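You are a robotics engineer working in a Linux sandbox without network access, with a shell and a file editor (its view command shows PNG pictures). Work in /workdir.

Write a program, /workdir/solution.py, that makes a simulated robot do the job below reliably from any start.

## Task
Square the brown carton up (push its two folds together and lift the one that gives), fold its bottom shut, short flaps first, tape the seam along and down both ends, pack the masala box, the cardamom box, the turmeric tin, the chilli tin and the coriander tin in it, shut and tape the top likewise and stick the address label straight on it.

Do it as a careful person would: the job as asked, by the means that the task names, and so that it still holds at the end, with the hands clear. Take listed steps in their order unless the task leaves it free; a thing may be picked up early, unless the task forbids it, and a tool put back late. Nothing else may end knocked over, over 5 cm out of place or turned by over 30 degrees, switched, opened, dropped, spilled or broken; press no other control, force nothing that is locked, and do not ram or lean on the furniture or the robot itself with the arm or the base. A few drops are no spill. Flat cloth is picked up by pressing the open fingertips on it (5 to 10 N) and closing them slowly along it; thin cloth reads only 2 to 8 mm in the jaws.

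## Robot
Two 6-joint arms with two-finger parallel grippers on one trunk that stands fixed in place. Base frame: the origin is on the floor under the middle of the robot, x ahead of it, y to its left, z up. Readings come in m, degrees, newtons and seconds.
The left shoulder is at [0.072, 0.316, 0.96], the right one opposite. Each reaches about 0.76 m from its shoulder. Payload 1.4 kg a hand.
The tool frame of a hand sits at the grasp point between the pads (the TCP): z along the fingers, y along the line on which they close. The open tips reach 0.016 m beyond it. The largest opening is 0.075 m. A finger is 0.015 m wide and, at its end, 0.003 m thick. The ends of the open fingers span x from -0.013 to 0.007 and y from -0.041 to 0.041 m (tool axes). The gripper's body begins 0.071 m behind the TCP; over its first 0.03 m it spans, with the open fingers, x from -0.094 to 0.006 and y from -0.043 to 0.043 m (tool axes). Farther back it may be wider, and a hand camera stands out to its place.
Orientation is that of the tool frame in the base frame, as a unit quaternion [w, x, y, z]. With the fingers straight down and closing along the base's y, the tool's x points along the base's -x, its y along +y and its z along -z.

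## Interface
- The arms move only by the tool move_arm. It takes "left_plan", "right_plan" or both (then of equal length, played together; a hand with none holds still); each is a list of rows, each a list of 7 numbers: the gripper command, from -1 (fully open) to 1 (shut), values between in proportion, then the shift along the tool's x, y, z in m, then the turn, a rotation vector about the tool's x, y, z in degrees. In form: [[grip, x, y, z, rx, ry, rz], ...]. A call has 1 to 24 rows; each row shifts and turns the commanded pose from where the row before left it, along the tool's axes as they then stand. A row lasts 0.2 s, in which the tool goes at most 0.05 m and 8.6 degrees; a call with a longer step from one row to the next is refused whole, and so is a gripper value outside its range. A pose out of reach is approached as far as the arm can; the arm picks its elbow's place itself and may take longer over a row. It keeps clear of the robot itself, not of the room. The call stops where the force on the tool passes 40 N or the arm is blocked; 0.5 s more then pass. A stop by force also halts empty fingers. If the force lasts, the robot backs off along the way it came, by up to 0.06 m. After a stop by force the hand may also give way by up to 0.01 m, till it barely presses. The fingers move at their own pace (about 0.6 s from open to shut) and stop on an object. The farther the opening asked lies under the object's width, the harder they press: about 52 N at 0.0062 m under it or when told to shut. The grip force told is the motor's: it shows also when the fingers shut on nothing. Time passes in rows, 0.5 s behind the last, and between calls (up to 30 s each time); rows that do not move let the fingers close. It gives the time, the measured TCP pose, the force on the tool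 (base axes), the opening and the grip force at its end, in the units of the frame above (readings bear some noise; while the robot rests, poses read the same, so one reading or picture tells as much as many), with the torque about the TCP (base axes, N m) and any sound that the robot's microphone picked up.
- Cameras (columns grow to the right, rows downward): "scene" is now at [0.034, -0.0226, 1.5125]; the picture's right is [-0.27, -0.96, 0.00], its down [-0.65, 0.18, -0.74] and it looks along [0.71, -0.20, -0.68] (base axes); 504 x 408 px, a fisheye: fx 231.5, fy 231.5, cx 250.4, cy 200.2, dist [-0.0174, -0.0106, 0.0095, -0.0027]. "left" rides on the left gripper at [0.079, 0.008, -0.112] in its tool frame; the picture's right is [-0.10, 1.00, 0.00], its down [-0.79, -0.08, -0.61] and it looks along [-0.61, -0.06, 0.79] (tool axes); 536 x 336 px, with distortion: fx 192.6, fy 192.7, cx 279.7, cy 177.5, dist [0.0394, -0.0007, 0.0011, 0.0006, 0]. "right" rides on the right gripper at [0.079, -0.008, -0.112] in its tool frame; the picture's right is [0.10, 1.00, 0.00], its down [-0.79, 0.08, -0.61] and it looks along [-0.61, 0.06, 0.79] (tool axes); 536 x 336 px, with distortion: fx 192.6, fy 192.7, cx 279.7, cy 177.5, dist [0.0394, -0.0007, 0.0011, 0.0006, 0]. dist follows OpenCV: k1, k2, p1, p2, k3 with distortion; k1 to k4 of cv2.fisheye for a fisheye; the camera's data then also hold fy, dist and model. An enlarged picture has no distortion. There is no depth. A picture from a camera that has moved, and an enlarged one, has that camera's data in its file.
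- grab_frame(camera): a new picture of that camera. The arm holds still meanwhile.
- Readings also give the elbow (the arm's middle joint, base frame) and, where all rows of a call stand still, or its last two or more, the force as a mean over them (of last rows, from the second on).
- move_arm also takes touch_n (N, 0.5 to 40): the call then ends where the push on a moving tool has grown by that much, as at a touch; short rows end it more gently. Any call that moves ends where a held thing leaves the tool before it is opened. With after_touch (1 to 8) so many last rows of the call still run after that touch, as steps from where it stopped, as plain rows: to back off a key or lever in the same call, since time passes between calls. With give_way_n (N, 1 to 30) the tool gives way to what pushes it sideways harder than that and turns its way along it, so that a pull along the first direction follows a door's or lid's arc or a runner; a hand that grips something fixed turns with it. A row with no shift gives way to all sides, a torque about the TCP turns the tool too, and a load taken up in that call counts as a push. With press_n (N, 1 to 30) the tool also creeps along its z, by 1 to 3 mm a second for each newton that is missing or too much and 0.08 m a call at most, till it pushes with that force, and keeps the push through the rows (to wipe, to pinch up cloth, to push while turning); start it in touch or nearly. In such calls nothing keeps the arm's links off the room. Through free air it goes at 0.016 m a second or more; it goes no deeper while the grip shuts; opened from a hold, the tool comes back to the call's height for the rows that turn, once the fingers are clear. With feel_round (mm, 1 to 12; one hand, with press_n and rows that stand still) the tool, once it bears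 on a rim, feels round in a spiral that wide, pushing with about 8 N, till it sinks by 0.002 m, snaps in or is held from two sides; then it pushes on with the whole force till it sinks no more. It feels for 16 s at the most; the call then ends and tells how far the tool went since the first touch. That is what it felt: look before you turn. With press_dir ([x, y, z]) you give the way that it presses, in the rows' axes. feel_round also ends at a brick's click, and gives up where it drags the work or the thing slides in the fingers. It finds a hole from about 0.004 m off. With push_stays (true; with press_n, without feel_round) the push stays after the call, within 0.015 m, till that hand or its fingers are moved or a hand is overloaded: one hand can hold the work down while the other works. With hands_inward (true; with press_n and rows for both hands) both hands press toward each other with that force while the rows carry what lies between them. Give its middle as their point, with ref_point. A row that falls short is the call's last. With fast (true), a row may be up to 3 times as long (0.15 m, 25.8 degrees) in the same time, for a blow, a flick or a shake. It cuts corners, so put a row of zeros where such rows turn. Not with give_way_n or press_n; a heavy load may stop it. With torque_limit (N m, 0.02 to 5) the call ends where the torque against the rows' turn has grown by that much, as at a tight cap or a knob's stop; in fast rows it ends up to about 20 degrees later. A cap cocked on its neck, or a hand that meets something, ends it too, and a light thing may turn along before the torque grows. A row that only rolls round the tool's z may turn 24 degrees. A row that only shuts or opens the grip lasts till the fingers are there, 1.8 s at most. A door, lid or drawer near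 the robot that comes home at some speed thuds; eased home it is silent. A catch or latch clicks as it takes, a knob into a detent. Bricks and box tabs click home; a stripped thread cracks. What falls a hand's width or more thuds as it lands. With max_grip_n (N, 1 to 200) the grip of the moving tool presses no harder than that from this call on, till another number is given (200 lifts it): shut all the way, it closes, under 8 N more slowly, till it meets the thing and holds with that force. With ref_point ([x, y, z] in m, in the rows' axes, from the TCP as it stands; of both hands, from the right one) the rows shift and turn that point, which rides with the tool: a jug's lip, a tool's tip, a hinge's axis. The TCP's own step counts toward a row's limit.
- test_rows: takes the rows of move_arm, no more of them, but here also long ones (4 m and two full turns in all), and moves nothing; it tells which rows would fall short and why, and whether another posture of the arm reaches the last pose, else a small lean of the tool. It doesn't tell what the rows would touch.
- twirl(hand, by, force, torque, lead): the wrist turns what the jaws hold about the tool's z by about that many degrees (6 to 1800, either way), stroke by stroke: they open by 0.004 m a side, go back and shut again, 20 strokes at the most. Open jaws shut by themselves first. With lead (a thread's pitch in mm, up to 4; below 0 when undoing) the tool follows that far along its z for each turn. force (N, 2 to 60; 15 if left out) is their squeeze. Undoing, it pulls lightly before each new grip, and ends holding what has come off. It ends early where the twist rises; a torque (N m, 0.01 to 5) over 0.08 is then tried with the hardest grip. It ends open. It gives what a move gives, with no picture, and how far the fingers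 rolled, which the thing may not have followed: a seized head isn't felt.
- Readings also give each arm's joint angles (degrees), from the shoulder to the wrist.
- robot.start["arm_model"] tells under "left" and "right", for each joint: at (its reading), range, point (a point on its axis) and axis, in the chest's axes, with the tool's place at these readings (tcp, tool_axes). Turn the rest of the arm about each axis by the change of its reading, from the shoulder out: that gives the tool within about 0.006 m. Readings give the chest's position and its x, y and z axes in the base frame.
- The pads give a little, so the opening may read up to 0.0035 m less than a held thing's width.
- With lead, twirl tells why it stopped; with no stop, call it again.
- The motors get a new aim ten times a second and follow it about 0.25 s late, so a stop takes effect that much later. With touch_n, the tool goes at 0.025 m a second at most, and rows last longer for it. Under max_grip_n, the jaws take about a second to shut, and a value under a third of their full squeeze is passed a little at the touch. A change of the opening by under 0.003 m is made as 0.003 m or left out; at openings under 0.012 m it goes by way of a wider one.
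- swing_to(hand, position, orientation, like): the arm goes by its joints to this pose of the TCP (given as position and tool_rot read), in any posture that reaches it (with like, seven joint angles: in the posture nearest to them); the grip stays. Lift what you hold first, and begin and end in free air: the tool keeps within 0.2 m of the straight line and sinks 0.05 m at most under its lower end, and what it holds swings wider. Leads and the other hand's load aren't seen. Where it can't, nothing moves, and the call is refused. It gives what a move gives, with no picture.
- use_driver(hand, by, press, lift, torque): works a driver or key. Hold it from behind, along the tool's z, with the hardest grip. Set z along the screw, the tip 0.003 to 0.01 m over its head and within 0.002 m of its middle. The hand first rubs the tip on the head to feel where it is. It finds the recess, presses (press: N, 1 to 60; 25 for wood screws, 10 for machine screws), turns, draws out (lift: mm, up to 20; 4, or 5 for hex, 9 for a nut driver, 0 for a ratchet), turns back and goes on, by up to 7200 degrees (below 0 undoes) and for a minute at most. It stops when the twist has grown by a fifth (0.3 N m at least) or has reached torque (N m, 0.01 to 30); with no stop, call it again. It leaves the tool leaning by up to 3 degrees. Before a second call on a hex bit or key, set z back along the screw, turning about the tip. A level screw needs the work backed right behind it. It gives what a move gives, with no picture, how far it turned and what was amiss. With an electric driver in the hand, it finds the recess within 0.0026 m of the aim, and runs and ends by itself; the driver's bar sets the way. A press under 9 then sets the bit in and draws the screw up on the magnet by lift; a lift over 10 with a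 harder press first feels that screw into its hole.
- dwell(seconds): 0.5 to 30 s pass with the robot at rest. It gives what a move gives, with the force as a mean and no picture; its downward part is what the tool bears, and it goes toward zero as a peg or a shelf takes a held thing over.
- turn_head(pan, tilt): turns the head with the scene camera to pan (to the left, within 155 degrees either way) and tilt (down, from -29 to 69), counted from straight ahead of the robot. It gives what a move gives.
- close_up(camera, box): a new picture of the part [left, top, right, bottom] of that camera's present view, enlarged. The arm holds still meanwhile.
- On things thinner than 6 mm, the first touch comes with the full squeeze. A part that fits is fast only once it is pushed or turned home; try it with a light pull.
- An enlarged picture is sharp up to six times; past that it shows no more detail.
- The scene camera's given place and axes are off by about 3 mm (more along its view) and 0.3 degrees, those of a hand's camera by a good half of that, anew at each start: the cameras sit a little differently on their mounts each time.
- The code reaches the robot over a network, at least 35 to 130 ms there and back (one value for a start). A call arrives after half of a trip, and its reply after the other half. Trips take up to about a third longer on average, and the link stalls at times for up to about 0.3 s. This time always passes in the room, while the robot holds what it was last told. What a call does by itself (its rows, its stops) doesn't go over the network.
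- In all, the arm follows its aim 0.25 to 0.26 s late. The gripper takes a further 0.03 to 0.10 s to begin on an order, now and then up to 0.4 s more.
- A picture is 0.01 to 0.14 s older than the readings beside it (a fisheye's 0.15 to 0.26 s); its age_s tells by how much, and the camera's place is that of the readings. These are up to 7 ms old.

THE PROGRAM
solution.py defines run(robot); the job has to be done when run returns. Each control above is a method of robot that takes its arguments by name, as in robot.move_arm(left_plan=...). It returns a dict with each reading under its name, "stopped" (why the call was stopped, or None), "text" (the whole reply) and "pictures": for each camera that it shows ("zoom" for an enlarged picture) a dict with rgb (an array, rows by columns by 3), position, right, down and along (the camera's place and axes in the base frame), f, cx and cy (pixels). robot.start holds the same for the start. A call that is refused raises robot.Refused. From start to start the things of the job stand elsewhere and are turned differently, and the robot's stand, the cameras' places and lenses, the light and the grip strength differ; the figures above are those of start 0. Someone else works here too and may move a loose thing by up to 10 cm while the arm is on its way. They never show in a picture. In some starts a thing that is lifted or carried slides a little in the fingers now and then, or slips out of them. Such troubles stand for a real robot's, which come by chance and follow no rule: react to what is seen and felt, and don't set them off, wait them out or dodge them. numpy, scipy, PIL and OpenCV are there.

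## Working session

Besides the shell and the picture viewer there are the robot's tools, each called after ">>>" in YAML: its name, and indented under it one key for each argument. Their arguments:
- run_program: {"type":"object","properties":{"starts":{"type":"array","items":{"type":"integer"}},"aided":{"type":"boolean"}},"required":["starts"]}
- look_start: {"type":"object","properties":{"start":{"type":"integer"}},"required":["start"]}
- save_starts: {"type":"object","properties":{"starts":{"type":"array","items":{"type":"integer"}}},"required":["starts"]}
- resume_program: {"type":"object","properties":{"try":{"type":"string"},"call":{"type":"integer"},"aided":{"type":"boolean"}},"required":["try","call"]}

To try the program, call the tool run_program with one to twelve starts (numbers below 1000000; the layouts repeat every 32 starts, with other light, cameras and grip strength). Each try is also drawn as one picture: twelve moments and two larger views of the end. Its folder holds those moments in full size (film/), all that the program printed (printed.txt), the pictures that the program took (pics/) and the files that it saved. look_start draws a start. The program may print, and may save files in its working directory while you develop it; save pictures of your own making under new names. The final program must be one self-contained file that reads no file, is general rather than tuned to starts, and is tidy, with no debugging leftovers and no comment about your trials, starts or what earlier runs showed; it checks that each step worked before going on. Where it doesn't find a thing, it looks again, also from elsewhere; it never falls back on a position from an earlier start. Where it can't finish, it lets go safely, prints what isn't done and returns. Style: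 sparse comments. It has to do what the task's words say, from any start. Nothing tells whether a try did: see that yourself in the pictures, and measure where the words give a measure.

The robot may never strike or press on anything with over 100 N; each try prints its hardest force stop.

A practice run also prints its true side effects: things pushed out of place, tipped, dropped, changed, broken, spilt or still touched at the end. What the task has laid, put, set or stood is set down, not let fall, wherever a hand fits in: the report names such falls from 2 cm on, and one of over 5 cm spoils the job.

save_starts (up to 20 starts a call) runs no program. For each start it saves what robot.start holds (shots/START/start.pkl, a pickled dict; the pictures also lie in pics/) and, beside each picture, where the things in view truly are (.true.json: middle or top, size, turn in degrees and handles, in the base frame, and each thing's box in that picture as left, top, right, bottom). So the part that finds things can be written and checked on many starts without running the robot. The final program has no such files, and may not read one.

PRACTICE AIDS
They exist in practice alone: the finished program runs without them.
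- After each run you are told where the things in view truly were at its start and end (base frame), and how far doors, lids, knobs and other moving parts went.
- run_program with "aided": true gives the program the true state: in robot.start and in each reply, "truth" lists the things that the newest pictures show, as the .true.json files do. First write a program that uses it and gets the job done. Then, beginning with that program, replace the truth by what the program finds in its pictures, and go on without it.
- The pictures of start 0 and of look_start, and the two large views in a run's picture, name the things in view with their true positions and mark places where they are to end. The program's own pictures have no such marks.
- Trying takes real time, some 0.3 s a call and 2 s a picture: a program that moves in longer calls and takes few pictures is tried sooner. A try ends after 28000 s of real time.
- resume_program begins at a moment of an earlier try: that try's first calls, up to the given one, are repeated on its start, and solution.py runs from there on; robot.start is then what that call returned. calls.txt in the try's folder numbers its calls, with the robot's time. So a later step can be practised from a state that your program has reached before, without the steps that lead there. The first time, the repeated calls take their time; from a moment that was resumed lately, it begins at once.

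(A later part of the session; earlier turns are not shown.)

```bash
cd /workdir; cut -c1-160 runs/157_start413/log.txt | head -70
```

```text
resumed after turn_box 0.1822
pinch (40, 30, -1) 0.67
label hover -3,-2,2
   atlabel r t1572 254,-377,828 e 1,0,0 F -2,-1,2 gap 45.0
   T: address label 304,-400,815/-110/1
   closing r t1573 253,-376,827 e -1,1,-1 F -2,-1,1 gap 13.9
   T: address label 304,-401,817/-110/0
   label r t1575 258,-379,845 e 5,-2,7 F -2,4,6 gap 0.6
   T: address label 309,-403,829/-109/0
   peeled r t1577 225,-364,932 e 4,2,-3 F 0,-1,-2 gap 0.3
   T: address label 255,-380,881/-109/58
held label [-0.003  0.003  1.069] 0.6659226142191558
   T: address label 476,-10,921/-57/44
   dab l t1602 471,7,859 e 0,-7,12 F -4,3,20 gap 29.8
seen box 455,-3 213,0,90,90,90,90 err 3,1 0.5 90
label 0,-17 0.7 0.99
   T: address label 464,-17,845/-57/0 brown carton 411,61,792/32/90
   dab l t1632 417,-20,859 e 4,-4,13 F -5,4,20 gap 29.8
   dab l t1638 444,1,858 e -1,-2,12 F -5,4,24 gap 29.8
   dab l t1646 477,18,858 e 1,-5,12 F -4,3,22 gap 29.8
seen box 455,-2 213,0,90,90,90,90 err 4,2 0.5 90
label 2,-17 1.1 0.98
   T: address label 464,-17,845/-57/0 brown carton 411,61,792/32/90
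== stick_label @767 t=1654 cpu=5
```

```bash
cd /workdir; grep -B14 -A4 "UPSET lay_tape right" runs/155_start414/log.txt | cut -c1-200; echo ======; grep -A40 "^== shut_top" runs/155_start417/log.txt | cut -c1-170 | head -42
```

```text
roll 89,12 54 1 7 at 93,1,13 F -3,-2,2 err 2,0,1 true 95,-1,11 rip
roll 98,12 54 1 7 at 102,0,12 F -1,0,4 err 2,0,0 true 105,-1,10 
roll 107,12 54 1 7 at 113,2,13 F -1,-3,2 err 3,0,1 true 116,1,11 
roll 116,12 54 1 7 at 141,-10,-23 F -2,-3,-6 err 4,0,-2 true 147,-11,-27 
roll 124,-16 54 -7 1 at 108,-13,-13 F 3,0,-2 err 7,2,-2 true 129,-10,-18 
roll 124,-32 54 -7 1 at 106,-8,-26 F 5,-1,-1 err 6,3,-3 true 127,-3,-32 rip
roll 124,-43 54 -7 1 at 106,-3,-37 F 5,-1,-1 err 8,3,-3 true 129,1,-42 
   [t=745.0] heard: snap
roll 124,-43 29 -1.5 at 113,5,-30 F 2,1,-7 err 7,2,-4 true 134,9,-37 snap
roll 145,50 10 at 139,8,64 F 1,-3,-8 err 9,-2,-1 true 162,9,60 
same grip 0.95
same grip 0.96
   laid r t766 334,-210,770 e -2,-2,4 F -1,0,2 gap 21.8
   [t=767.6] right hand out of reach, approached as far as the arm can: row 1 (row 1: the arm can't take that pose from this posture; short by 0.0 m and 3.0 degrees)
UPSET lay_tape right hand out of reach, approached as far as the arm can
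seen box 446,7 156,0,90,90,90,90 err -2,2 -0.1 90
raised [0. 0.]
taped [0.34 0.29 0.3  0.3  0.31 0.31 0.32] 0.21
== tape_seam @361 t=783 cpu=76
======
== shut_top @556 t=1194 cpu=98
   pinch l t1210 489,88,821 e 25,14,-11 F 10,9,-2 gap 0.0
   pinch r t1210 399,-54,829 e -22,-19,-21 F -12,-14,5 gap 0.0
   T: brown carton 487,79,792/-37/90
   steered l t1212 478,90,822 e 28,16,-12 F 10,11,-2 gap 0.0
   steered r t1212 399,-60,829 e -18,-13,-19 F -3,-6,2 gap 0.0
   T: brown carton 484,77,792/-35/90
seen box 435,8 152,0,90,90,54,40 err -4,-2 5.0 90
seen box 441,9 147,0,90,90,54,42 err 2,-1 -0.2 90
gun hover (array([-3., -2., -1.]), np.float64(-0.4))
   gun r t1243 326,-197,767 e 0,2,0 F -1,-2,3 gap 21.8
same grip 0.98
roll -60,25 0 at -62,2,29 F 0,-1,-1 err 7,0,-1 true -57,-159,-63 
   [t=1255.9] STOP stopped in row 13 (right hand): the force on the tool changed by as much as was asked
touch -1 err 6,1,-2 true -62,-147,-94
roll -60,40 0 at -63,4,44 F 0,0,-7 err 6,-1,-4 true -59,-157,-51 
sight 2,-1,-1 0.97 err 7,-1,-4 true -59,-157,-51
   pin l t1273 377,51,855 e 26,-21,18 F -3,1,22 gap 74.2
seen box 441,9 147,0,90,90,90,90 err 2,-1 -0.4 90
raised [0. 0.]
same grip 0.97
roll -150,-28 0 at -155,2,-23 F 0,0,-2 err 9,1,-3 true -150,3,-24 
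roll -150,-40 0 at -156,1,-35 F 1,0,-3 err 11,2,-5 true -149,3,-39 
roll -124,-40 0 9 -1 at -116,7,-42 F -11,1,-4 err -7,-2,-2 true -128,5,-43 rip
roll -124,-28 0 9 -1 at -117,6,-31 F -11,2,-9 err -7,0,-2 true -127,6,-32 rip
roll -124,-8 0 1 -1 at -128,2,-7 F -2,1,-4 err 5,-1,-5 true -127,1,-10 rip
roll -124,22 5 0 -1 at -128,6,29 F -3,4,-4 err 6,0,-6 true -126,7,24 
roll -114,24 12 at -110,-6,23 F -5,4,-2 err 5,-1,-5 true -109,-7,19 
roll -105,22 12 at -106,-4,22 F -5,5,-2 err 7,-3,-6 true -103,-6,17 
roll -105,12 12 1 7 at -100,-8,11 F -1,-1,7 err 5,-1,0 true -99,-8,12 rip
roll -50,12 15 1 7 at -51,3,13 F -3,2,6 err 3,-1,-3 true -52,4,10 rip
   pin l t1309 475,74,852 e 2,-29,33 F -1,0,19 gap 39.6
roll 20,12 34 1 7 at 26,3,13 F -1,1,4 err 1,-2,-3 true 24,3,10 rip, rip
roll 65,12 54 1 7 at 68,0,14 F -2,-2,5 err 0,-3,-1 true 64,-1,13 rip
roll 80,12 54 1 7 at 85,0,13 F -2,-2,4 err 0,-3,-4 true 81,-1,10 rip
roll 89,12 54 1 7 at 93,0,13 F -3,-3,2 err 0,-5,-3 true 89,-2,11 
roll 98,12 54 1 7 at 102,0,13 F -3,-2,3 err 0,-5,-3 true 99,-2,11 rip
roll 107,12 54 1 7 at 114,2,12 F 0,-3,3 err 0,-5,-4 true 110,-1,9 
roll 116,12 54 1 7 at 142,-6,-18 F -3,-3,-3 err 2,-3,-7 true 140,-6,-23 
roll 124,-16 54 -7 1 at 107,-16,-17 F 1,-4,-3 err 4,-3,-9 true 120,-17,-25 
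roll 124,-32 54 -7 1 at 107,-10,-31 F 4,-4,-2 err 8,-2,-7 true 123,-10,-36 rip
```

```bash
cd /workdir; grep -A120 "^== shut_top" runs/155_start417/log.txt | cut -c1-170 | sed -n 42,56p; grep -h "^taped" runs/155_*/log.txt | awk '{print $NF}' | sort -n | tr '\n' ' '; ls runs/155_start417/p0[7-9]*.png | sed 's/.*\///' | tr '\n' ' '
```

```text
roll 124,-38 54 -7 1 at 107,-5,-37 F 3,-3,-2 err 7,-1,-8 true 123,-4,-43 
   [t=1337.4] heard: snap
roll 145,50 10 at 142,1,57 F 1,0,-8 err 9,-6,-7 true 159,-2,51 snap
same grip 0.96
same grip 0.96
   laid r t1356 327,-200,767 e 1,-2,1 F -1,1,3 gap 21.8
seen box 441,9 147,0,90,90,90,90 err 2,-1 -0.2 90
raised [0.   0.04]
taped [0.35 0.33 0.33 0.34 0.34 0.34 0.34] 0.19
AGAIN the seam is not taped
gun hover (array([-2., -2., -0.]), np.float64(-0.6))
   gun r t1390 326,-200,767 e 0,0,0 F 0,-1,2 gap 21.8
same grip 0.98
roll -60,25 0 at -64,0,29 F 0,-1,-2 err 4,0,-3 true -62,-159,-65 
   [t=1405.9] STOP stopped in row 13 (right hand): the force on the tool changed by as much as was asked
-0.09 -0.01 -0.01 -0.0 0.17 0.18 0.18 0.19 0.19 0.19 0.19 0.19 0.19 0.2 0.2 0.2 0.2 0.2 0.2 0.21 0.21 0.21 0.22 0.22 0.23 0.25 0.26 0.26 0.26 p070_see_box.png p071_see_gun.png p072_see_box.png p073_take_gun.png p074_in_hand.png p075_in_hand.png p076_sight_roller.png p077_see_box.png p078_in_hand.png p079_in_hand.png p080_in_hand.png p081_see_box.png p082_see_gun.png p083_take_gun.png p084_in_hand.png p085_in_hand.png p086_sight_roller.png p087_see_box.png p088_in_hand.png p089_in_hand.png p090_in_hand.png p091_see_box.png p092_see_gun.png p093_take_gun.png p094_see_gun.png p095_see_box.png p096_see_box.png p097_see_feeder.png p098_pinch_label.png p099_aim_label.png 
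```

```bash
cd /workdir/dev; ./upto stick_label
```

```text
(no output)
```

>>> run_program:
  starts: [420,421,422,423,424,425,426,427,445,446,450,469]
  aided: true

```text
start 420: the program ran to its end; ended at 1572 s after 773 calls; force stops 1, the hardest at 40 N; side effects: none; picture: runs/158_start420/film.png
truly, at the start (base frame, m): brown carton middle [0.415, 0.075, 0.742], turned -90.0 degrees; masala box middle [0.519, 0.409, 0.758], turned 13.0 degrees; brown carton inside top [0.37, 0.075, 0.818], turned -90.0 degrees; cardamom box middle [0.475, 0.239, 0.758], turned 13.0 degrees; turmeric tin middle [0.418, 0.329, 0.76], turned 102.0 degrees; chilli tin middle [0.416, 0.47, 0.76], turned 54.0 degrees; coriander tin middle [0.642, 0.329, 0.76], turned -43.0 degrees; address label middle [0.405, -0.43, 0.815], turned -90.0 degrees; label feeder middle [0.431, -0.43, 0.777], turned -90.0 degrees; red tape gun middle [0.438, -0.281, 0.769], turned 2.0 degrees; brown carton right bottom flap middle [0.33, -0.11, 0.744], turned to -0.0 degrees (shut 90.0, open 0.0); brown carton right wall middle [0.415, -0.11, 0.744], turned to 2.0 degrees (shut 90.0, open 0.0); brown carton back bottom flap middle [0.326, -0.075, 0.751], turned to 0.0 degrees (shut 90.0, open 0.0); brown carton back wall middle [0.415, -0.075, 0.751], turned to 178.0 degrees (shut 90.0, open 0.0); brown carton back top flap middle [0.504, -0.075, 0.751], turned to 0.0 degrees (shut 90.0, open 0.0)
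truly, at the end (base frame, m): brown carton middle [0.417, 0.069, 0.792], turned 32.0 degrees; coriander tin middle [0.434, -0.005, 0.767], turned -19.0 degrees; address label middle [0.466, -0.017, 0.845], turned -59.0 degrees
truly, parts that move: brown carton right bottom flap turns from 90 (shut) to 0 (open) degrees: -0 at the start, -0.2 to 172 on the way, 90 at the end; brown carton right wall turns from 90 (shut) to 0 (open) degrees: 2 at the start, 2 to 135 on the way, 87.5 at the end; brown carton back bottom flap turns from 90 (shut) to 0 (open) degrees: 0 at the start, -32.4 to 90.5 on the way, 90 at the end; brown carton back wall turns from 90 (shut) to 0 (open) degrees: 178 at the start, 45 to 178 on the way, 92.5 at the end; brown carton back top flap turns from 90 (shut) to 0 (open) degrees: 0 at the start, -76.3 to 90.3 on the way, 90.2 at the end; brown carton left bottom flap turns from 90 (shut) to 0 (open) degrees: 0 at the start, -0.1 to 172 on the way, 89.7 at the end; brown carton front bottom flap turns from 90 (shut) to 0 (open) degrees: 0 at the start, -4.1 to 90.5 on the way, 90 at the end; brown carton left wall turns from 90 (shut) to 0 (open) degrees: 2 at the start, 2 to 101.7 on the way, 87.5 at the end

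start 421: the program ran to its end; ended at 1533 s after 738 calls; force stops 0; side effects: none; picture: runs/158_start421/film.png
truly, at the start (base frame, m): brown carton middle [0.434, 0.035, 0.742], turned -76.0 degrees; masala box middle [0.543, 0.263, 0.758], turned 146.0 degrees; brown carton inside top [0.391, 0.025, 0.818], turned -76.0 degrees; cardamom box middle [0.637, 0.371, 0.758], turned -158.0 degrees; turmeric tin middle [0.398, 0.257, 0.76], turned 32.0 degrees; chilli tin middle [0.363, 0.367, 0.76], turned 143.0 degrees; coriander tin middle [0.716, 0.237, 0.76], turned -154.0 degrees; address label middle [0.404, -0.446, 0.815], turned -85.0 degrees; brown carton back bottom flap middle [0.383, -0.131, 0.751], turned to 0.0 degrees (shut 90.0, open 0.0); brown carton front bottom flap middle [0.348, 0.015, 0.742], turned to 0.0 degrees (shut 90.0, open 0.0); brown carton left bottom flap middle [0.344, 0.05, 0.748], turned to 0.0 degrees (shut 90.0, open 0.0); brown carton back wall middle [0.469, -0.11, 0.751], turned to 178.0 degrees (shut 90.0, open 0.0); brown carton left wall middle [0.426, 0.07, 0.748], turned to 2.0 degrees (shut 90.0, open 0.0); brown carton back top flap middle [0.556, -0.09, 0.751], turned to 0.0 degrees (shut 90.0, open 0.0); brown carton front top flap middle [0.521, 0.056, 0.742], turned to 0.0 degrees (shut 90.0, open 0.0); red tape gun middle [0.488, -0.281, 0.769], turned 2.0 degrees
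truly, at the end (base frame, m): brown carton middle [0.412, 0.068, 0.792], turned 23.0 degrees; coriander tin middle [0.423, -0.012, 0.766], turned -126.0 degrees; address label middle [0.445, -0.03, 0.845], turned -68.0 degrees
truly, parts that move: brown carton back bottom flap turns from 90 (shut) to 0 (open) degrees: 0 at the start, -20.6 to 90.5 on the way, 90 at the end; brown carton front bottom flap turns from 90 (shut) to 0 (open) degrees: 0 at the start, -4 to 90.4 on the way, 90 at the end; brown carton left bottom flap turns from 90 (shut) to 0 (open) degrees: 0 at the start, 0 to 172 on the way, 89.7 at the end; brown carton back wall turns from 90 (shut) to 0 (open) degrees: 178 at the start, 45 to 178 on the way, 92.5 at the end; brown carton left wall turns from 90 (shut) to 0 (open) degrees: 2 at the start, 2 to 135 on the way, 87.5 at the end; brown carton back top flap turns from 90 (shut) to 0 (open) degrees: 0 at the start, -79.5 to 90.3 on the way, 90.2 at the end; brown carton front top flap turns from 90 (shut) to 0 (open) degrees: 0 at the start, -80.3 to 90.3 on the way, 90.2 at the end; brown carton left top flap turns from 90 (shut) to 0 (open) degrees: 0 at the start, -70.3 to 118.7 on the way, 89.9 at the end

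start 422: the program ran to its end; ended at 1504 s after 724 calls; force stops 0; side effects: none; picture: runs/158_start422/film.png
truly, at the start (base frame, m): brown carton middle [0.405, -0.033, 0.742], turned -95.0 degrees; masala box middle [0.421, 0.157, 0.758], turned -46.0 degrees; brown carton inside top [0.36, -0.029, 0.818], turned -95.0 degrees; cardamom box middle [0.546, 0.301, 0.758], turned 69.0 degrees; turmeric tin middle [0.3, 0.215, 0.76], turned 57.0 degrees; chilli tin middle [0.431, 0.343, 0.76], turned -167.0 degrees; coriander tin middle [0.564, 0.181, 0.76], turned -154.0 degrees; address label middle [0.433, -0.562, 0.815], turned -62.0 degrees; red tape gun middle [0.388, -0.381, 0.769], turned 2.0 degrees; label feeder middle [0.456, -0.55, 0.777], turned -62.0 degrees; brown carton right bottom flap middle [0.303, -0.209, 0.744], turned to -0.0 degrees (shut 90.0, open 0.0); brown carton right wall middle [0.387, -0.218, 0.744], turned to 2.0 degrees (shut 90.0, open 0.0); brown carton back bottom flap middle [0.302, -0.174, 0.751], turned to 0.0 degrees (shut 90.0, open 0.0); brown carton back wall middle [0.391, -0.183, 0.751], turned to 178.0 degrees (shut 90.0, open 0.0); brown carton back top flap middle [0.479, -0.191, 0.751], turned to 0.0 degrees (shut 90.0, open 0.0)
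truly, at the end (base frame, m): brown carton middle [0.407, 0.064, 0.792], turned 32.0 degrees; coriander tin middle [0.431, -0.009, 0.766], turned -108.0 degrees; address label middle [0.456, -0.023, 0.845], turned -58.0 degrees
truly, parts that move: brown carton right bottom flap turns from 90 (shut) to 0 (open) degrees: -0 at the start, -0.2 to 172 on the way, 89.9 at the end; brown carton right wall turns from 90 (shut) to 0 (open) degrees: 2 at the start, 2 to 88.5 on the way, 87.4 at the end; brown carton back bottom flap turns from 90 (shut) to 0 (open) degrees: 0 at the start, -31.3 to 90.5 on the way, 90 at the end; brown carton back wall turns from 90 (shut) to 0 (open) degrees: 178 at the start, 45 to 178 on the way, 92.6 at the end; brown carton back top flap turns from 90 (shut) to 0 (open) degrees: 0 at the start, -82 to 90.3 on the way, 90.3 at the end; brown carton left bottom flap turns from 90 (shut) to 0 (open) degrees: 0 at the start, -0.5 to 172 on the way, 89.7 at the end; brown carton front bottom flap turns from 90 (shut) to 0 (open) degrees: 0 at the start, -2.8 to 90.4 on the way, 90 at the end; brown carton left wall turns from 90 (shut) to 0 (open) degrees: 2 at the start, 2 to 135 on the way, 87.4 at the end

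start 423: the program ran to its end; ended at 894 s after 402 calls; force stops 0; side effects: none; picture: runs/158_start423/film.png
truly, at the start (base frame, m): brown carton middle [0.415, 0.075, 0.742], turned -90.0 degrees; masala box middle [0.546, 0.409, 0.758], turned -145.0 degrees; brown carton inside top [0.37, 0.075, 0.818], turned -90.0 degrees; cardamom box middle [0.598, 0.136, 0.758], turned -42.0 degrees; turmeric tin middle [0.441, 0.463, 0.76], turned 123.0 degrees; chilli tin middle [0.305, 0.339, 0.76], turned 51.0 degrees; coriander tin middle [0.448, 0.237, 0.76], turned -94.0 degrees; address label middle [0.405, -0.43, 0.815], turned -90.0 degrees; brown carton back bottom flap middle [0.326, -0.075, 0.751], turned to 0.0 degrees (shut 90.0, open 0.0); brown carton left bottom flap middle [0.33, 0.11, 0.748], turned to 0.0 degrees (shut 90.0, open 0.0); brown carton front bottom flap middle [0.326, 0.075, 0.742], turned to 0.0 degrees (shut 90.0, open 0.0); brown carton back wall middle [0.415, -0.075, 0.751], turned to 178.0 degrees (shut 90.0, open 0.0); brown carton left wall middle [0.415, 0.11, 0.748], turned to 2.0 degrees (shut 90.0, open 0.0); brown carton left top flap middle [0.5, 0.11, 0.748], turned to 0.0 degrees (shut 90.0, open 0.0); brown carton back top flap middle [0.504, -0.075, 0.751], turned to 0.0 degrees (shut 90.0, open 0.0); brown carton front top flap middle [0.504, 0.075, 0.742], turned to 0.0 degrees (shut 90.0, open 0.0)
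truly, at the end (base frame, m): brown carton middle [0.478, 0.085, 0.792], turned -30.0 degrees; masala box middle [0.647, 0.138, 0.758], turned -174.0 degrees; brown carton inside top [0.439, 0.018, 0.748], turned -30.0 degrees; cardamom box middle [0.463, 0.585, 0.758], turned 36.0 degrees; turmeric tin middle [0.424, 0.396, 0.76], turned 123.0 degrees; chilli tin middle [0.305, 0.339, 0.76], turned 51.0 degrees; coriander tin middle [0.343, 0.437, 0.76], turned -58.0 degrees; address label middle [0.405, -0.43, 0.815], turned -90.0 degrees
truly, parts that move: brown carton back bottom flap turns from 90 (shut) to 0 (open) degrees: 0 at the start, -21.4 to 90.5 on the way, 90.3 at the end; brown carton left bottom flap turns from 90 (shut) to 0 (open) degrees: 0 at the start, -0.1 to 172 on the way, 94 at the end; brown carton front bottom flap turns from 90 (shut) to 0 (open) degrees: 0 at the start, -4.4 to 90.5 on the way, 90.4 at the end; brown carton back wall turns from 90 (shut) to 0 (open) degrees: 178 at the start, 45 to 178 on the way, 92.6 at the end; brown carton left wall turns from 90 (shut) to 0 (open) degrees: 2 at the start, 2 to 135 on the way, 87.4 at the end; brown carton left top flap turns from 90 (shut) to 0 (open) degrees: 0 at the start, -75.5 to 0.4 on the way, -36.6 at the end; brown carton back top flap turns from 90 (shut) to 0 (open) degrees: 0 at the start, -82.6 to 1.1 on the way, -42.1 at the end; brown carton front top flap turns from 90 (shut) to 0 (open) degrees: 0 at the start, -81 to 2.6 on the way, -41.1 at the end
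FAILED pack one of the goods is not to be seen

start 424: the program ran to its end; ended at 1455 s after 715 calls; force stops 0; side effects: none; picture: runs/158_start424/film.png
truly, at the start (base frame, m): brown carton middle [0.387, 0.043, 0.742], turned -80.0 degrees; masala box middle [0.401, 0.398, 0.758], turned -156.0 degrees; brown carton inside top [0.343, 0.035, 0.818], turned -80.0 degrees; cardamom box middle [0.584, 0.302, 0.758], turned 114.0 degrees; turmeric tin middle [0.489, 0.234, 0.76], turned -144.0 degrees; chilli tin middle [0.385, 0.303, 0.76], turned -52.0 degrees; coriander tin middle [0.598, 0.011, 0.76], turned -5.0 degrees; address label middle [0.361, -0.486, 0.815], turned -98.0 degrees; label feeder middle [0.386, -0.49, 0.777], turned -98.0 degrees; red tape gun middle [0.438, -0.331, 0.769], turned 2.0 degrees; brown carton right bottom flap middle [0.335, -0.154, 0.744], turned to -0.0 degrees (shut 90.0, open 0.0); brown carton back bottom flap middle [0.325, -0.12, 0.751], turned to 0.0 degrees (shut 90.0, open 0.0); brown carton right wall middle [0.419, -0.14, 0.744], turned to 2.0 degrees (shut 90.0, open 0.0); brown carton back wall middle [0.413, -0.105, 0.751], turned to 178.0 degrees (shut 90.0, open 0.0); brown carton back top flap middle [0.5, -0.089, 0.751], turned to 0.0 degrees (shut 90.0, open 0.0)
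truly, at the end (base frame, m): brown carton middle [0.404, 0.056, 0.792], turned 32.0 degrees; coriander tin middle [0.426, -0.017, 0.766], turned 53.0 degrees; address label middle [0.457, -0.03, 0.845], turned -60.0 degrees; label feeder middle [0.386, -0.49, 0.777], turned -98.0 degrees
truly, parts that move: brown carton right bottom flap turns from 90 (shut) to 0 (open) degrees: -0 at the start, -0.2 to 172 on the way, 89.9 at the end; brown carton back bottom flap turns from 90 (shut) to 0 (open) degrees: 0 at the start, -31 to 90.5 on the way, 90 at the end; brown carton right wall turns from 90 (shut) to 0 (open) degrees: 2 at the start, 2 to 100.9 on the way, 87.5 at the end; brown carton back wall turns from 90 (shut) to 0 (open) degrees: 178 at the start, 45 to 178 on the way, 92.5 at the end; brown carton back top flap turns from 90 (shut) to 0 (open) degrees: 0 at the start, -80.2 to 90.3 on the way, 90.3 at the end; brown carton left bottom flap turns from 90 (shut) to 0 (open) degrees: 0 at the start, 0 to 172 on the way, 89.7 at the end; brown carton front bottom flap turns from 90 (shut) to 0 (open) degrees: 0 at the start, -4 to 90.5 on the way, 90 at the end; brown carton left wall turns from 90 (shut) to 0 (open) degrees: 2 at the start, 2 to 135 on the way, 87.5 at the end

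start 425: the program ran to its end; ended at 1502 s after 742 calls; force stops 0; side effects: none; picture: runs/158_start425/film.png
truly, at the start (base frame, m): brown carton middle [0.349, 0.067, 0.742], turned -60.0 degrees; masala box middle [0.557, 0.134, 0.758], turned -92.0 degrees; brown carton inside top [0.31, 0.045, 0.818], turned -60.0 degrees; cardamom box middle [0.511, 0.26, 0.758], turned 78.0 degrees; turmeric tin middle [0.226, 0.338, 0.76], turned 32.0 degrees; chilli tin middle [0.391, 0.3, 0.76], turned 45.0 degrees; coriander tin middle [0.252, 0.466, 0.76], turned -110.0 degrees; address label middle [0.325, -0.476, 0.815], turned -81.0 degrees; label feeder middle [0.351, -0.472, 0.777], turned -81.0 degrees; red tape gun middle [0.388, -0.281, 0.769], turned 2.0 degrees; brown carton left top flap middle [0.405, 0.14, 0.748], turned to 0.0 degrees (shut 90.0, open 0.0); brown carton left wall middle [0.332, 0.098, 0.748], turned to 2.0 degrees (shut 90.0, open 0.0); brown carton right bottom flap middle [0.366, -0.136, 0.744], turned to -0.0 degrees (shut 90.0, open 0.0); brown carton front top flap middle [0.426, 0.111, 0.742], turned to 0.0 degrees (shut 90.0, open 0.0); brown carton left bottom flap middle [0.258, 0.056, 0.748], turned to 0.0 degrees (shut 90.0, open 0.0); brown carton back bottom flap middle [0.345, -0.107, 0.751], turned to 0.0 degrees (shut 90.0, open 0.0)
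truly, at the end (base frame, m): brown carton middle [0.413, 0.072, 0.792], turned 26.0 degrees; coriander tin middle [0.432, -0.004, 0.766], turned -146.0 degrees; address label middle [0.456, -0.022, 0.845], turned -66.0 degrees; label feeder middle [0.351, -0.472, 0.777], turned -81.0 degrees
truly, parts that move: brown carton left top flap turns from 90 (shut) to 0 (open) degrees: 0 at the start, -71.5 to 111.6 on the way, 89.9 at the end; brown carton left wall turns from 90 (shut) to 0 (open) degrees: 2 at the start, 2 to 135 on the way, 87.4 at the end; brown carton right bottom flap turns from 90 (shut) to 0 (open) degrees: -0 at the start, -0.6 to 172 on the way, 89.9 at the end; brown carton front top flap turns from 90 (shut) to 0 (open) degrees: 0 at the start, -75.4 to 90.3 on the way, 90.2 at the end; brown carton left bottom flap turns from 90 (shut) to 0 (open) degrees: 0 at the start, -0.1 to 172 on the way, 89.7 at the end; brown carton back bottom flap turns from 90 (shut) to 0 (open) degrees: 0 at the start, -32.9 to 90.5 on the way, 90 at the end; brown carton back wall turns from 90 (shut) to 0 (open) degrees: 178 at the start, 45 to 178 on the way, 92.6 at the end; brown carton front bottom flap turns from 90 (shut) to 0 (open) degrees: 0 at the start, -5.5 to 90.5 on the way, 90 at the end

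start 426: the program ran to its end; ended at 2276 s after 1126 calls; force stops 0; side effects: none; picture: runs/158_start426/film.png
truly, at the start (base frame, m): brown carton middle [0.299, 0.005, 0.742], turned -86.0 degrees; masala box middle [0.45, 0.351, 0.758], turned 169.0 degrees; brown carton inside top [0.254, 0.002, 0.818], turned -86.0 degrees; cardamom box middle [0.447, 0.221, 0.758], turned -93.0 degrees; turmeric tin middle [0.349, 0.209, 0.76], turned 146.0 degrees; chilli tin middle [0.287, 0.407, 0.76], turned -92.0 degrees; coriander tin middle [0.589, 0.303, 0.76], turned 146.0 degrees; address label middle [0.345, -0.5, 0.815], turned -75.0 degrees; brown carton left wall middle [0.297, 0.04, 0.748], turned to 2.0 degrees (shut 90.0, open 0.0); brown carton front bottom flap middle [0.21, -0.001, 0.742], turned to 0.0 degrees (shut 90.0, open 0.0); brown carton left bottom flap middle [0.212, 0.034, 0.748], turned to 0.0 degrees (shut 90.0, open 0.0); brown carton back wall middle [0.309, -0.144, 0.751], turned to 178.0 degrees (shut 90.0, open 0.0); brown carton back bottom flap middle [0.221, -0.15, 0.751], turned to 0.0 degrees (shut 90.0, open 0.0); brown carton front top flap middle [0.388, 0.011, 0.742], turned to 0.0 degrees (shut 90.0, open 0.0); brown carton left top flap middle [0.381, 0.046, 0.748], turned to 0.0 degrees (shut 90.0, open 0.0); brown carton back top flap middle [0.398, -0.138, 0.751], turned to 0.0 degrees (shut 90.0, open 0.0)
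truly, at the end (base frame, m): brown carton middle [0.385, 0.057, 0.792], turned 30.0 degrees; coriander tin middle [0.414, -0.035, 0.766], turned 173.0 degrees; address label middle [0.435, -0.03, 0.845], turned -61.0 degrees; label feeder middle [0.37, -0.494, 0.777], turned -75.0 degrees
truly, parts that move: brown carton left wall turns from 90 (shut) to 0 (open) degrees: 2 at the start, 2 to 135 on the way, 87.8 at the end; brown carton front bottom flap turns from 90 (shut) to 0 (open) degrees: 0 at the start, -3.8 to 90.5 on the way, 90 at the end; brown carton left bottom flap turns from 90 (shut) to 0 (open) degrees: 0 at the start, 0 to 172 on the way, 89.7 at the end; brown carton back wall turns from 90 (shut) to 0 (open) degrees: 178 at the start, 45 to 178 on the way, 92.1 at the end; brown carton back bottom flap turns from 90 (shut) to 0 (open) degrees: 0 at the start, -26.1 to 90.5 on the way, 90 at the end; brown carton front top flap turns from 90 (shut) to 0 (open) degrees: 0 at the start, -83.4 to 90.3 on the way, 90.2 at the end; brown carton left top flap turns from 90 (shut) to 0 (open) degrees: 0 at the start, -93 to 115.5 on the way, 89.9 at the end; brown carton back top flap turns from 90 (shut) to 0 (open) degrees: 0 at the start, -78.7 to 90.3 on the way, 90.2 at the end

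start 427: the program ran to its end; ended at 1505 s after 720 calls; force stops 0; side effects: none; picture: runs/158_start427/film.png
truly, at the start (base frame, m): brown carton middle [0.432, 0.021, 0.742], turned -87.0 degrees; masala box middle [0.469, 0.297, 0.758], turned 10.0 degrees; brown carton inside top [0.387, 0.019, 0.818], turned -87.0 degrees; cardamom box middle [0.601, 0.085, 0.758], turned 123.0 degrees; turmeric tin middle [0.305, 0.284, 0.76], turned 89.0 degrees; chilli tin middle [0.316, 0.401, 0.76], turned -156.0 degrees; coriander tin middle [0.417, 0.202, 0.76], turned -26.0 degrees; address label middle [0.452, -0.529, 0.815], turned -67.0 degrees; brown carton left bottom flap middle [0.345, 0.052, 0.748], turned to 0.0 degrees (shut 90.0, open 0.0); brown carton back bottom flap middle [0.35, -0.133, 0.751], turned to 0.0 degrees (shut 90.0, open 0.0); brown carton front bottom flap middle [0.343, 0.017, 0.742], turned to 0.0 degrees (shut 90.0, open 0.0); brown carton left wall middle [0.43, 0.056, 0.748], turned to 2.0 degrees (shut 90.0, open 0.0); brown carton back wall middle [0.439, -0.128, 0.751], turned to 178.0 degrees (shut 90.0, open 0.0); brown carton left top flap middle [0.515, 0.061, 0.748], turned to 0.0 degrees (shut 90.0, open 0.0); brown carton front top flap middle [0.52, 0.026, 0.742], turned to 0.0 degrees (shut 90.0, open 0.0); brown carton back top flap middle [0.528, -0.124, 0.751], turned to 0.0 degrees (shut 90.0, open 0.0)
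truly, at the end (base frame, m): brown carton middle [0.411, 0.071, 0.792], turned 34.0 degrees; coriander tin middle [0.437, -0.002, 0.766], turned 20.0 degrees; address label middle [0.461, -0.014, 0.845], turned -57.0 degrees
truly, parts that move: brown carton left bottom flap turns from 90 (shut) to 0 (open) degrees: 0 at the start, 0 to 172 on the way, 89.7 at the end; brown carton back bottom flap turns from 90 (shut) to 0 (open) degrees: 0 at the start, -25.2 to 90.5 on the way, 90 at the end; brown carton front bottom flap turns from 90 (shut) to 0 (open) degrees: 0 at the start, -4.7 to 90.5 on the way, 90 at the end; brown carton left wall turns from 90 (shut) to 0 (open) degrees: 2 at the start, 2 to 135 on the way, 87.5 at the end; brown carton back wall turns from 90 (shut) to 0 (open) degrees: 178 at the start, 45 to 178 on the way, 92.5 at the end; brown carton left top flap turns from 90 (shut) to 0 (open) degrees: 0 at the start, -78.3 to 115.5 on the way, 89.9 at the end; brown carton front top flap turns from 90 (shut) to 0 (open) degrees: 0 at the start, -75.6 to 90.3 on the way, 90.2 at the end; brown carton back top flap turns from 90 (shut) to 0 (open) degrees: 0 at the start, -81 to 90.3 on the way, 90.3 at the end

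start 445: the program ran to its end; ended at 1576 s after 735 calls; force stops 0; side effects: none; picture: runs/158_start445/film.png
truly, at the start (base frame, m): brown carton middle [0.298, 0.12, 0.742], turned -76.0 degrees; masala box middle [0.3, 0.31, 0.758], turned 92.0 degrees; brown carton inside top [0.255, 0.109, 0.818], turned -76.0 degrees; cardamom box middle [0.491, 0.519, 0.758], turned 115.0 degrees; turmeric tin middle [0.254, 0.464, 0.76], turned -127.0 degrees; chilli tin middle [0.347, 0.406, 0.76], turned 68.0 degrees; coriander tin middle [0.534, 0.29, 0.76], turned -107.0 degrees; address label middle [0.29, -0.395, 0.815], turned -110.0 degrees; brown carton back bottom flap middle [0.249, -0.047, 0.751], turned to 0.0 degrees (shut 90.0, open 0.0); brown carton back wall middle [0.335, -0.025, 0.751], turned to 178.0 degrees (shut 90.0, open 0.0); brown carton front bottom flap middle [0.212, 0.098, 0.742], turned to 0.0 degrees (shut 90.0, open 0.0); brown carton back top flap middle [0.421, -0.003, 0.751], turned to 0.0 degrees (shut 90.0, open 0.0); brown carton left bottom flap middle [0.207, 0.133, 0.748], turned to 0.0 degrees (shut 90.0, open 0.0); brown carton left wall middle [0.289, 0.154, 0.748], turned to 2.0 degrees (shut 90.0, open 0.0); brown carton front top flap middle [0.384, 0.142, 0.742], turned to 0.0 degrees (shut 90.0, open 0.0); brown carton left top flap middle [0.372, 0.175, 0.748], turned to 0.0 degrees (shut 90.0, open 0.0)
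truly, at the end (base frame, m): brown carton middle [0.403, 0.053, 0.792], turned 32.0 degrees; coriander tin middle [0.43, -0.021, 0.766], turned -72.0 degrees; address label middle [0.456, -0.027, 0.845], turned -56.0 degrees; label feeder middle [0.315, -0.403, 0.777], turned -110.0 degrees
truly, parts that move: brown carton back bottom flap turns from 90 (shut) to 0 (open) degrees: 0 at the start, -28.2 to 90.5 on the way, 90 at the end; brown carton back wall turns from 90 (shut) to 0 (open) degrees: 178 at the start, 45 to 178 on the way, 92.5 at the end; brown carton front bottom flap turns from 90 (shut) to 0 (open) degrees: 0 at the start, -3.7 to 90.5 on the way, 90 at the end; brown carton back top flap turns from 90 (shut) to 0 (open) degrees: 0 at the start, -77.6 to 90.3 on the way, 90.3 at the end; brown carton left bottom flap turns from 90 (shut) to 0 (open) degrees: 0 at the start, 0 to 172 on the way, 89.7 at the end; brown carton left wall turns from 90 (shut) to 0 (open) degrees: 2 at the start, 2 to 101.4 on the way, 87.5 at the end; brown carton front top flap turns from 90 (shut) to 0 (open) degrees: 0 at the start, -79.1 to 90.3 on the way, 90.2 at the end; brown carton left top flap turns from 90 (shut) to 0 (open) degrees: 0 at the start, -75.8 to 113.1 on the way, 89.9 at the end

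start 446: the program ran to its end; ended at 1461 s after 713 calls; force stops 0; side effects: none; picture: runs/158_start446/film.png
truly, at the start (base frame, m): brown carton middle [0.389, 0.026, 0.742], turned -97.0 degrees; masala box middle [0.334, 0.298, 0.758], turned 66.0 degrees; brown carton inside top [0.345, 0.032, 0.818], turned -97.0 degrees; cardamom box middle [0.471, 0.217, 0.758], turned -150.0 degrees; turmeric tin middle [0.208, 0.276, 0.76], turned 87.0 degrees; chilli tin middle [0.461, 0.321, 0.76], turned -12.0 degrees; coriander tin middle [0.597, 0.047, 0.76], turned 166.0 degrees; address label middle [0.24, -0.48, 0.815], turned -97.0 degrees; brown carton back bottom flap middle [0.282, -0.111, 0.751], turned to 0.0 degrees (shut 90.0, open 0.0); brown carton back wall middle [0.37, -0.123, 0.751], turned to 178.0 degrees (shut 90.0, open 0.0); brown carton front bottom flap middle [0.301, 0.037, 0.742], turned to 0.0 degrees (shut 90.0, open 0.0); brown carton left bottom flap middle [0.309, 0.072, 0.748], turned to 0.0 degrees (shut 90.0, open 0.0); brown carton left wall middle [0.393, 0.061, 0.748], turned to 2.0 degrees (shut 90.0, open 0.0); brown carton back top flap middle [0.458, -0.134, 0.751], turned to 0.0 degrees (shut 90.0, open 0.0); brown carton left top flap middle [0.478, 0.05, 0.748], turned to 0.0 degrees (shut 90.0, open 0.0); brown carton front top flap middle [0.477, 0.015, 0.742], turned to 0.0 degrees (shut 90.0, open 0.0)
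truly, at the end (base frame, m): brown carton middle [0.407, 0.061, 0.792], turned 34.0 degrees; coriander tin middle [0.431, -0.018, 0.767], turned -137.0 degrees; address label middle [0.463, -0.026, 0.845], turned -58.0 degrees; label feeder middle [0.265, -0.483, 0.777], turned -97.0 degrees
truly, parts that move: brown carton back bottom flap turns from 90 (shut) to 0 (open) degrees: 0 at the start, -26.3 to 90.5 on the way, 90 at the end; brown carton back wall turns from 90 (shut) to 0 (open) degrees: 178 at the start, 45 to 178 on the way, 92.6 at the end; brown carton front bottom flap turns from 90 (shut) to 0 (open) degrees: 0 at the start, -3.7 to 90.4 on the way, 90 at the end; brown carton left bottom flap turns from 90 (shut) to 0 (open) degrees: 0 at the start, 0 to 172 on the way, 89.7 at the end; brown carton left wall turns from 90 (shut) to 0 (open) degrees: 2 at the start, 2 to 135 on the way, 87.4 at the end; brown carton back top flap turns from 90 (shut) to 0 (open) degrees: 0 at the start, -81.9 to 90.3 on the way, 90.3 at the end; brown carton left top flap turns from 90 (shut) to 0 (open) degrees: 0 at the start, -71.2 to 110 on the way, 90 at the end; brown carton front top flap turns from 90 (shut) to 0 (open) degrees: 0 at the start, -74.1 to 90.3 on the way, 90.3 at the end

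start 450: the program ran to its end; ended at 1636 s after 773 calls; force stops 0; side effects: none; picture: runs/158_start450/film.png
truly, at the start (base frame, m): masala box middle [0.378, 0.426, 0.758], turned -6.0 degrees; brown carton inside top [0.456, 0.168, 0.818], turned -120.0 degrees; cardamom box middle [0.659, 0.379, 0.758], turned -106.0 degrees; turmeric tin middle [0.619, 0.585, 0.76], turned 94.0 degrees; chilli tin middle [0.512, 0.554, 0.76], turned -97.0 degrees; coriander tin middle [0.548, 0.383, 0.76], turned 50.0 degrees; address label middle [0.397, -0.371, 0.815], turned -89.0 degrees; label feeder middle [0.423, -0.37, 0.777], turned -89.0 degrees; red tape gun middle [0.488, -0.181, 0.769], turned 2.0 degrees; brown carton right top flap middle [0.477, -0.057, 0.744], turned to -0.0 degrees (shut 90.0, open 0.0); brown carton right wall middle [0.403, -0.016, 0.744], turned to 2.0 degrees (shut 90.0, open 0.0); brown carton back top flap middle [0.498, -0.029, 0.751], turned to 0.0 degrees (shut 90.0, open 0.0); brown carton right bottom flap middle [0.33, 0.027, 0.744], turned to -0.0 degrees (shut 90.0, open 0.0); brown carton back wall middle [0.421, 0.015, 0.751], turned to 178.0 degrees (shut 90.0, open 0.0)
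truly, at the end (base frame, m): brown carton middle [0.407, 0.074, 0.792], turned 32.0 degrees; coriander tin middle [0.43, 0.002, 0.766], turned 146.0 degrees; address label middle [0.464, -0.014, 0.845], turned -59.0 degrees
truly, parts that move: brown carton right top flap turns from 90 (shut) to 0 (open) degrees: -0 at the start, -79.3 to 117.9 on the way, 90 at the end; brown carton right wall turns from 90 (shut) to 0 (open) degrees: 2 at the start, 2 to 135 on the way, 87.5 at the end; brown carton back top flap turns from 90 (shut) to 0 (open) degrees: 0 at the start, -76.1 to 90.3 on the way, 90.2 at the end; brown carton right bottom flap turns from 90 (shut) to 0 (open) degrees: -0 at the start, -0 to 172 on the way, 89.9 at the end; brown carton back wall turns from 90 (shut) to 0 (open) degrees: 178 at the start, 45 to 178 on the way, 92.5 at the end; brown carton back bottom flap turns from 90 (shut) to 0 (open) degrees: 0 at the start, -33.1 to 90.5 on the way, 90 at the end; brown carton front bottom flap turns from 90 (shut) to 0 (open) degrees: 0 at the start, -4.5 to 90.5 on the way, 90 at the end; brown carton left bottom flap turns from 90 (shut) to 0 (open) degrees: 0 at the start, 0 to 172 on the way, 89.7 at the end

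start 469: the program ran to its end; ended at 1724 s after 795 calls; force stops 0; side effects: none; picture: runs/158_start469/film.png
truly, at the start (base frame, m): brown carton middle [0.375, 0.081, 0.742], turned -13.0 degrees; masala box middle [0.499, 0.587, 0.758], turned 155.0 degrees; brown carton inside top [0.365, 0.037, 0.818], turned -13.0 degrees; cardamom box middle [0.339, 0.391, 0.758], turned 91.0 degrees; turmeric tin middle [0.5, 0.338, 0.76], turned -35.0 degrees; chilli tin middle [0.597, 0.399, 0.76], turned -106.0 degrees; coriander tin middle [0.247, 0.606, 0.76], turned -8.0 degrees; address label middle [0.324, -0.373, 0.815], turned -89.0 degrees; brown carton left bottom flap middle [0.321, 0.006, 0.748], turned to 0.0 degrees (shut 90.0, open 0.0); brown carton left wall middle [0.34, 0.089, 0.748], turned to 2.0 degrees (shut 90.0, open 0.0); brown carton front bottom flap middle [0.355, -0.006, 0.742], turned to 0.0 degrees (shut 90.0, open 0.0); brown carton left top flap middle [0.36, 0.172, 0.748], turned to 0.0 degrees (shut 90.0, open 0.0); brown carton front top flap middle [0.395, 0.167, 0.742], turned to 0.0 degrees (shut 90.0, open 0.0); brown carton back bottom flap middle [0.501, -0.039, 0.751], turned to 0.0 degrees (shut 90.0, open 0.0); red tape gun middle [0.388, -0.181, 0.769], turned 2.0 degrees; brown carton back wall middle [0.521, 0.047, 0.751], turned to 178.0 degrees (shut 90.0, open 0.0)
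truly, at the end (base frame, m): brown carton middle [0.391, 0.058, 0.792], turned 34.0 degrees; coriander tin middle [0.417, -0.019, 0.766], turned -38.0 degrees; address label middle [0.442, -0.03, 0.845], turned -57.0 degrees; label feeder middle [0.35, -0.372, 0.777], turned -89.0 degrees
truly, parts that move: brown carton left bottom flap turns from 90 (shut) to 0 (open) degrees: 0 at the start, 0 to 172 on the way, 89.7 at the end; brown carton left wall turns from 90 (shut) to 0 (open) degrees: 2 at the start, 2 to 104.5 on the way, 87.6 at the end; brown carton front bottom flap turns from 90 (shut) to 0 (open) degrees: 0 at the start, -4.4 to 90.5 on the way, 90 at the end; brown carton left top flap turns from 90 (shut) to 0 (open) degrees: 0 at the start, -77.2 to 115.9 on the way, 90 at the end; brown carton front top flap turns from 90 (shut) to 0 (open) degrees: 0 at the start, -72.1 to 90.3 on the way, 90.3 at the end; brown carton back bottom flap turns from 90 (shut) to 0 (open) degrees: 0 at the start, -33.4 to 90.4 on the way, 90 at the end; brown carton back wall turns from 90 (shut) to 0 (open) degrees: 178 at the start, 45 to 178 on the way, 92.4 at the end; brown carton back top flap turns from 90 (shut) to 0 (open) degrees: 0 at the start, -80.2 to 90.3 on the way, 90.3 at the end
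```

```bash
cd /workdir; ./sm2 158 | cut -c1-800
```

```text
## 158_start420 [t=179.9] STOP 12 (right hand): force at 40 N; UPSET overbend 12 (right hand): force at 40 N; =stick_label@773
## 158_start421 =stick_label@738
## 158_start422 =stick_label@724
## 158_start423 =spread_flaps@374; [t=863.0] heard: thud; UPSET pack_one 13 (left hand): the held thing left the tool; AGAIN the masala box is not in its place in the carton; FAILED pack one of the goods is not to be seen; 
## 158_start424 =stick_label@715
## 158_start425 =spread_flaps@418; UPSET pack_one the turmeric tin has been moved; AGAIN the turmeric tin is not in its place in the carton; =stick_label@742
## 158_start426 =shut_bottom@245; [t=684.3] right hand out of reach, : row 1 (row 1: the arm would meet the other arm; short by 0.006 m and 0.0 degrees); [t=685.0] right hand out of reach, : row 1 (row 1: the arm would meet the other arm; short by 0.008 m and 2.0 degrees); [t=685.8] right hand out of reach, : row 1 (row 1: the arm would meet the other arm; short by 0.01 m and 2.0 degrees); [t=686.6] right hand out of reach, : row 1 (row 1: the arm would meet the other arm; short by 0.01 m and 1.0 degrees); [t=687.3] right hand out of reach, : row 1 (row 1: the arm would meet the other arm; short by 0.009 m and 1.0 degrees); UPSET lay_tape the roller has left the seam; [t=690.3] left hand out of reach, : row 7 (row 7: joint 6 at its end (1 is at the shoulder); short by 0.018 m and 7.0 degre
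## 158_start427 =stick_label@720
## 158_start445 =spread_flaps@406; UPSET pack_one the turmeric tin has been moved; AGAIN the turmeric tin is not in its place in the carton; =stick_label@735
## 158_start446 =stick_label@713
## 158_start450 =stick_label@773
## 158_start469 =spread_flaps@442; [t=1073.8] left hand out of reach, : row 4 (row 4: the arm would meet the robot's body; short by 0.011 m and 0.0 degrees); UPSET pack_one left hand out of reach,; AGAIN the cardamom box is not in its place in the carton; [t=1087.3] left hand out of reach, : row 4 (row 4: the arm would meet the robot's body; short by 0.012 m and 0.0 degrees); UPSET pack_one left hand out of reach,; AGAIN the cardamom box is not in its place in the carton; =stick_label@795
```

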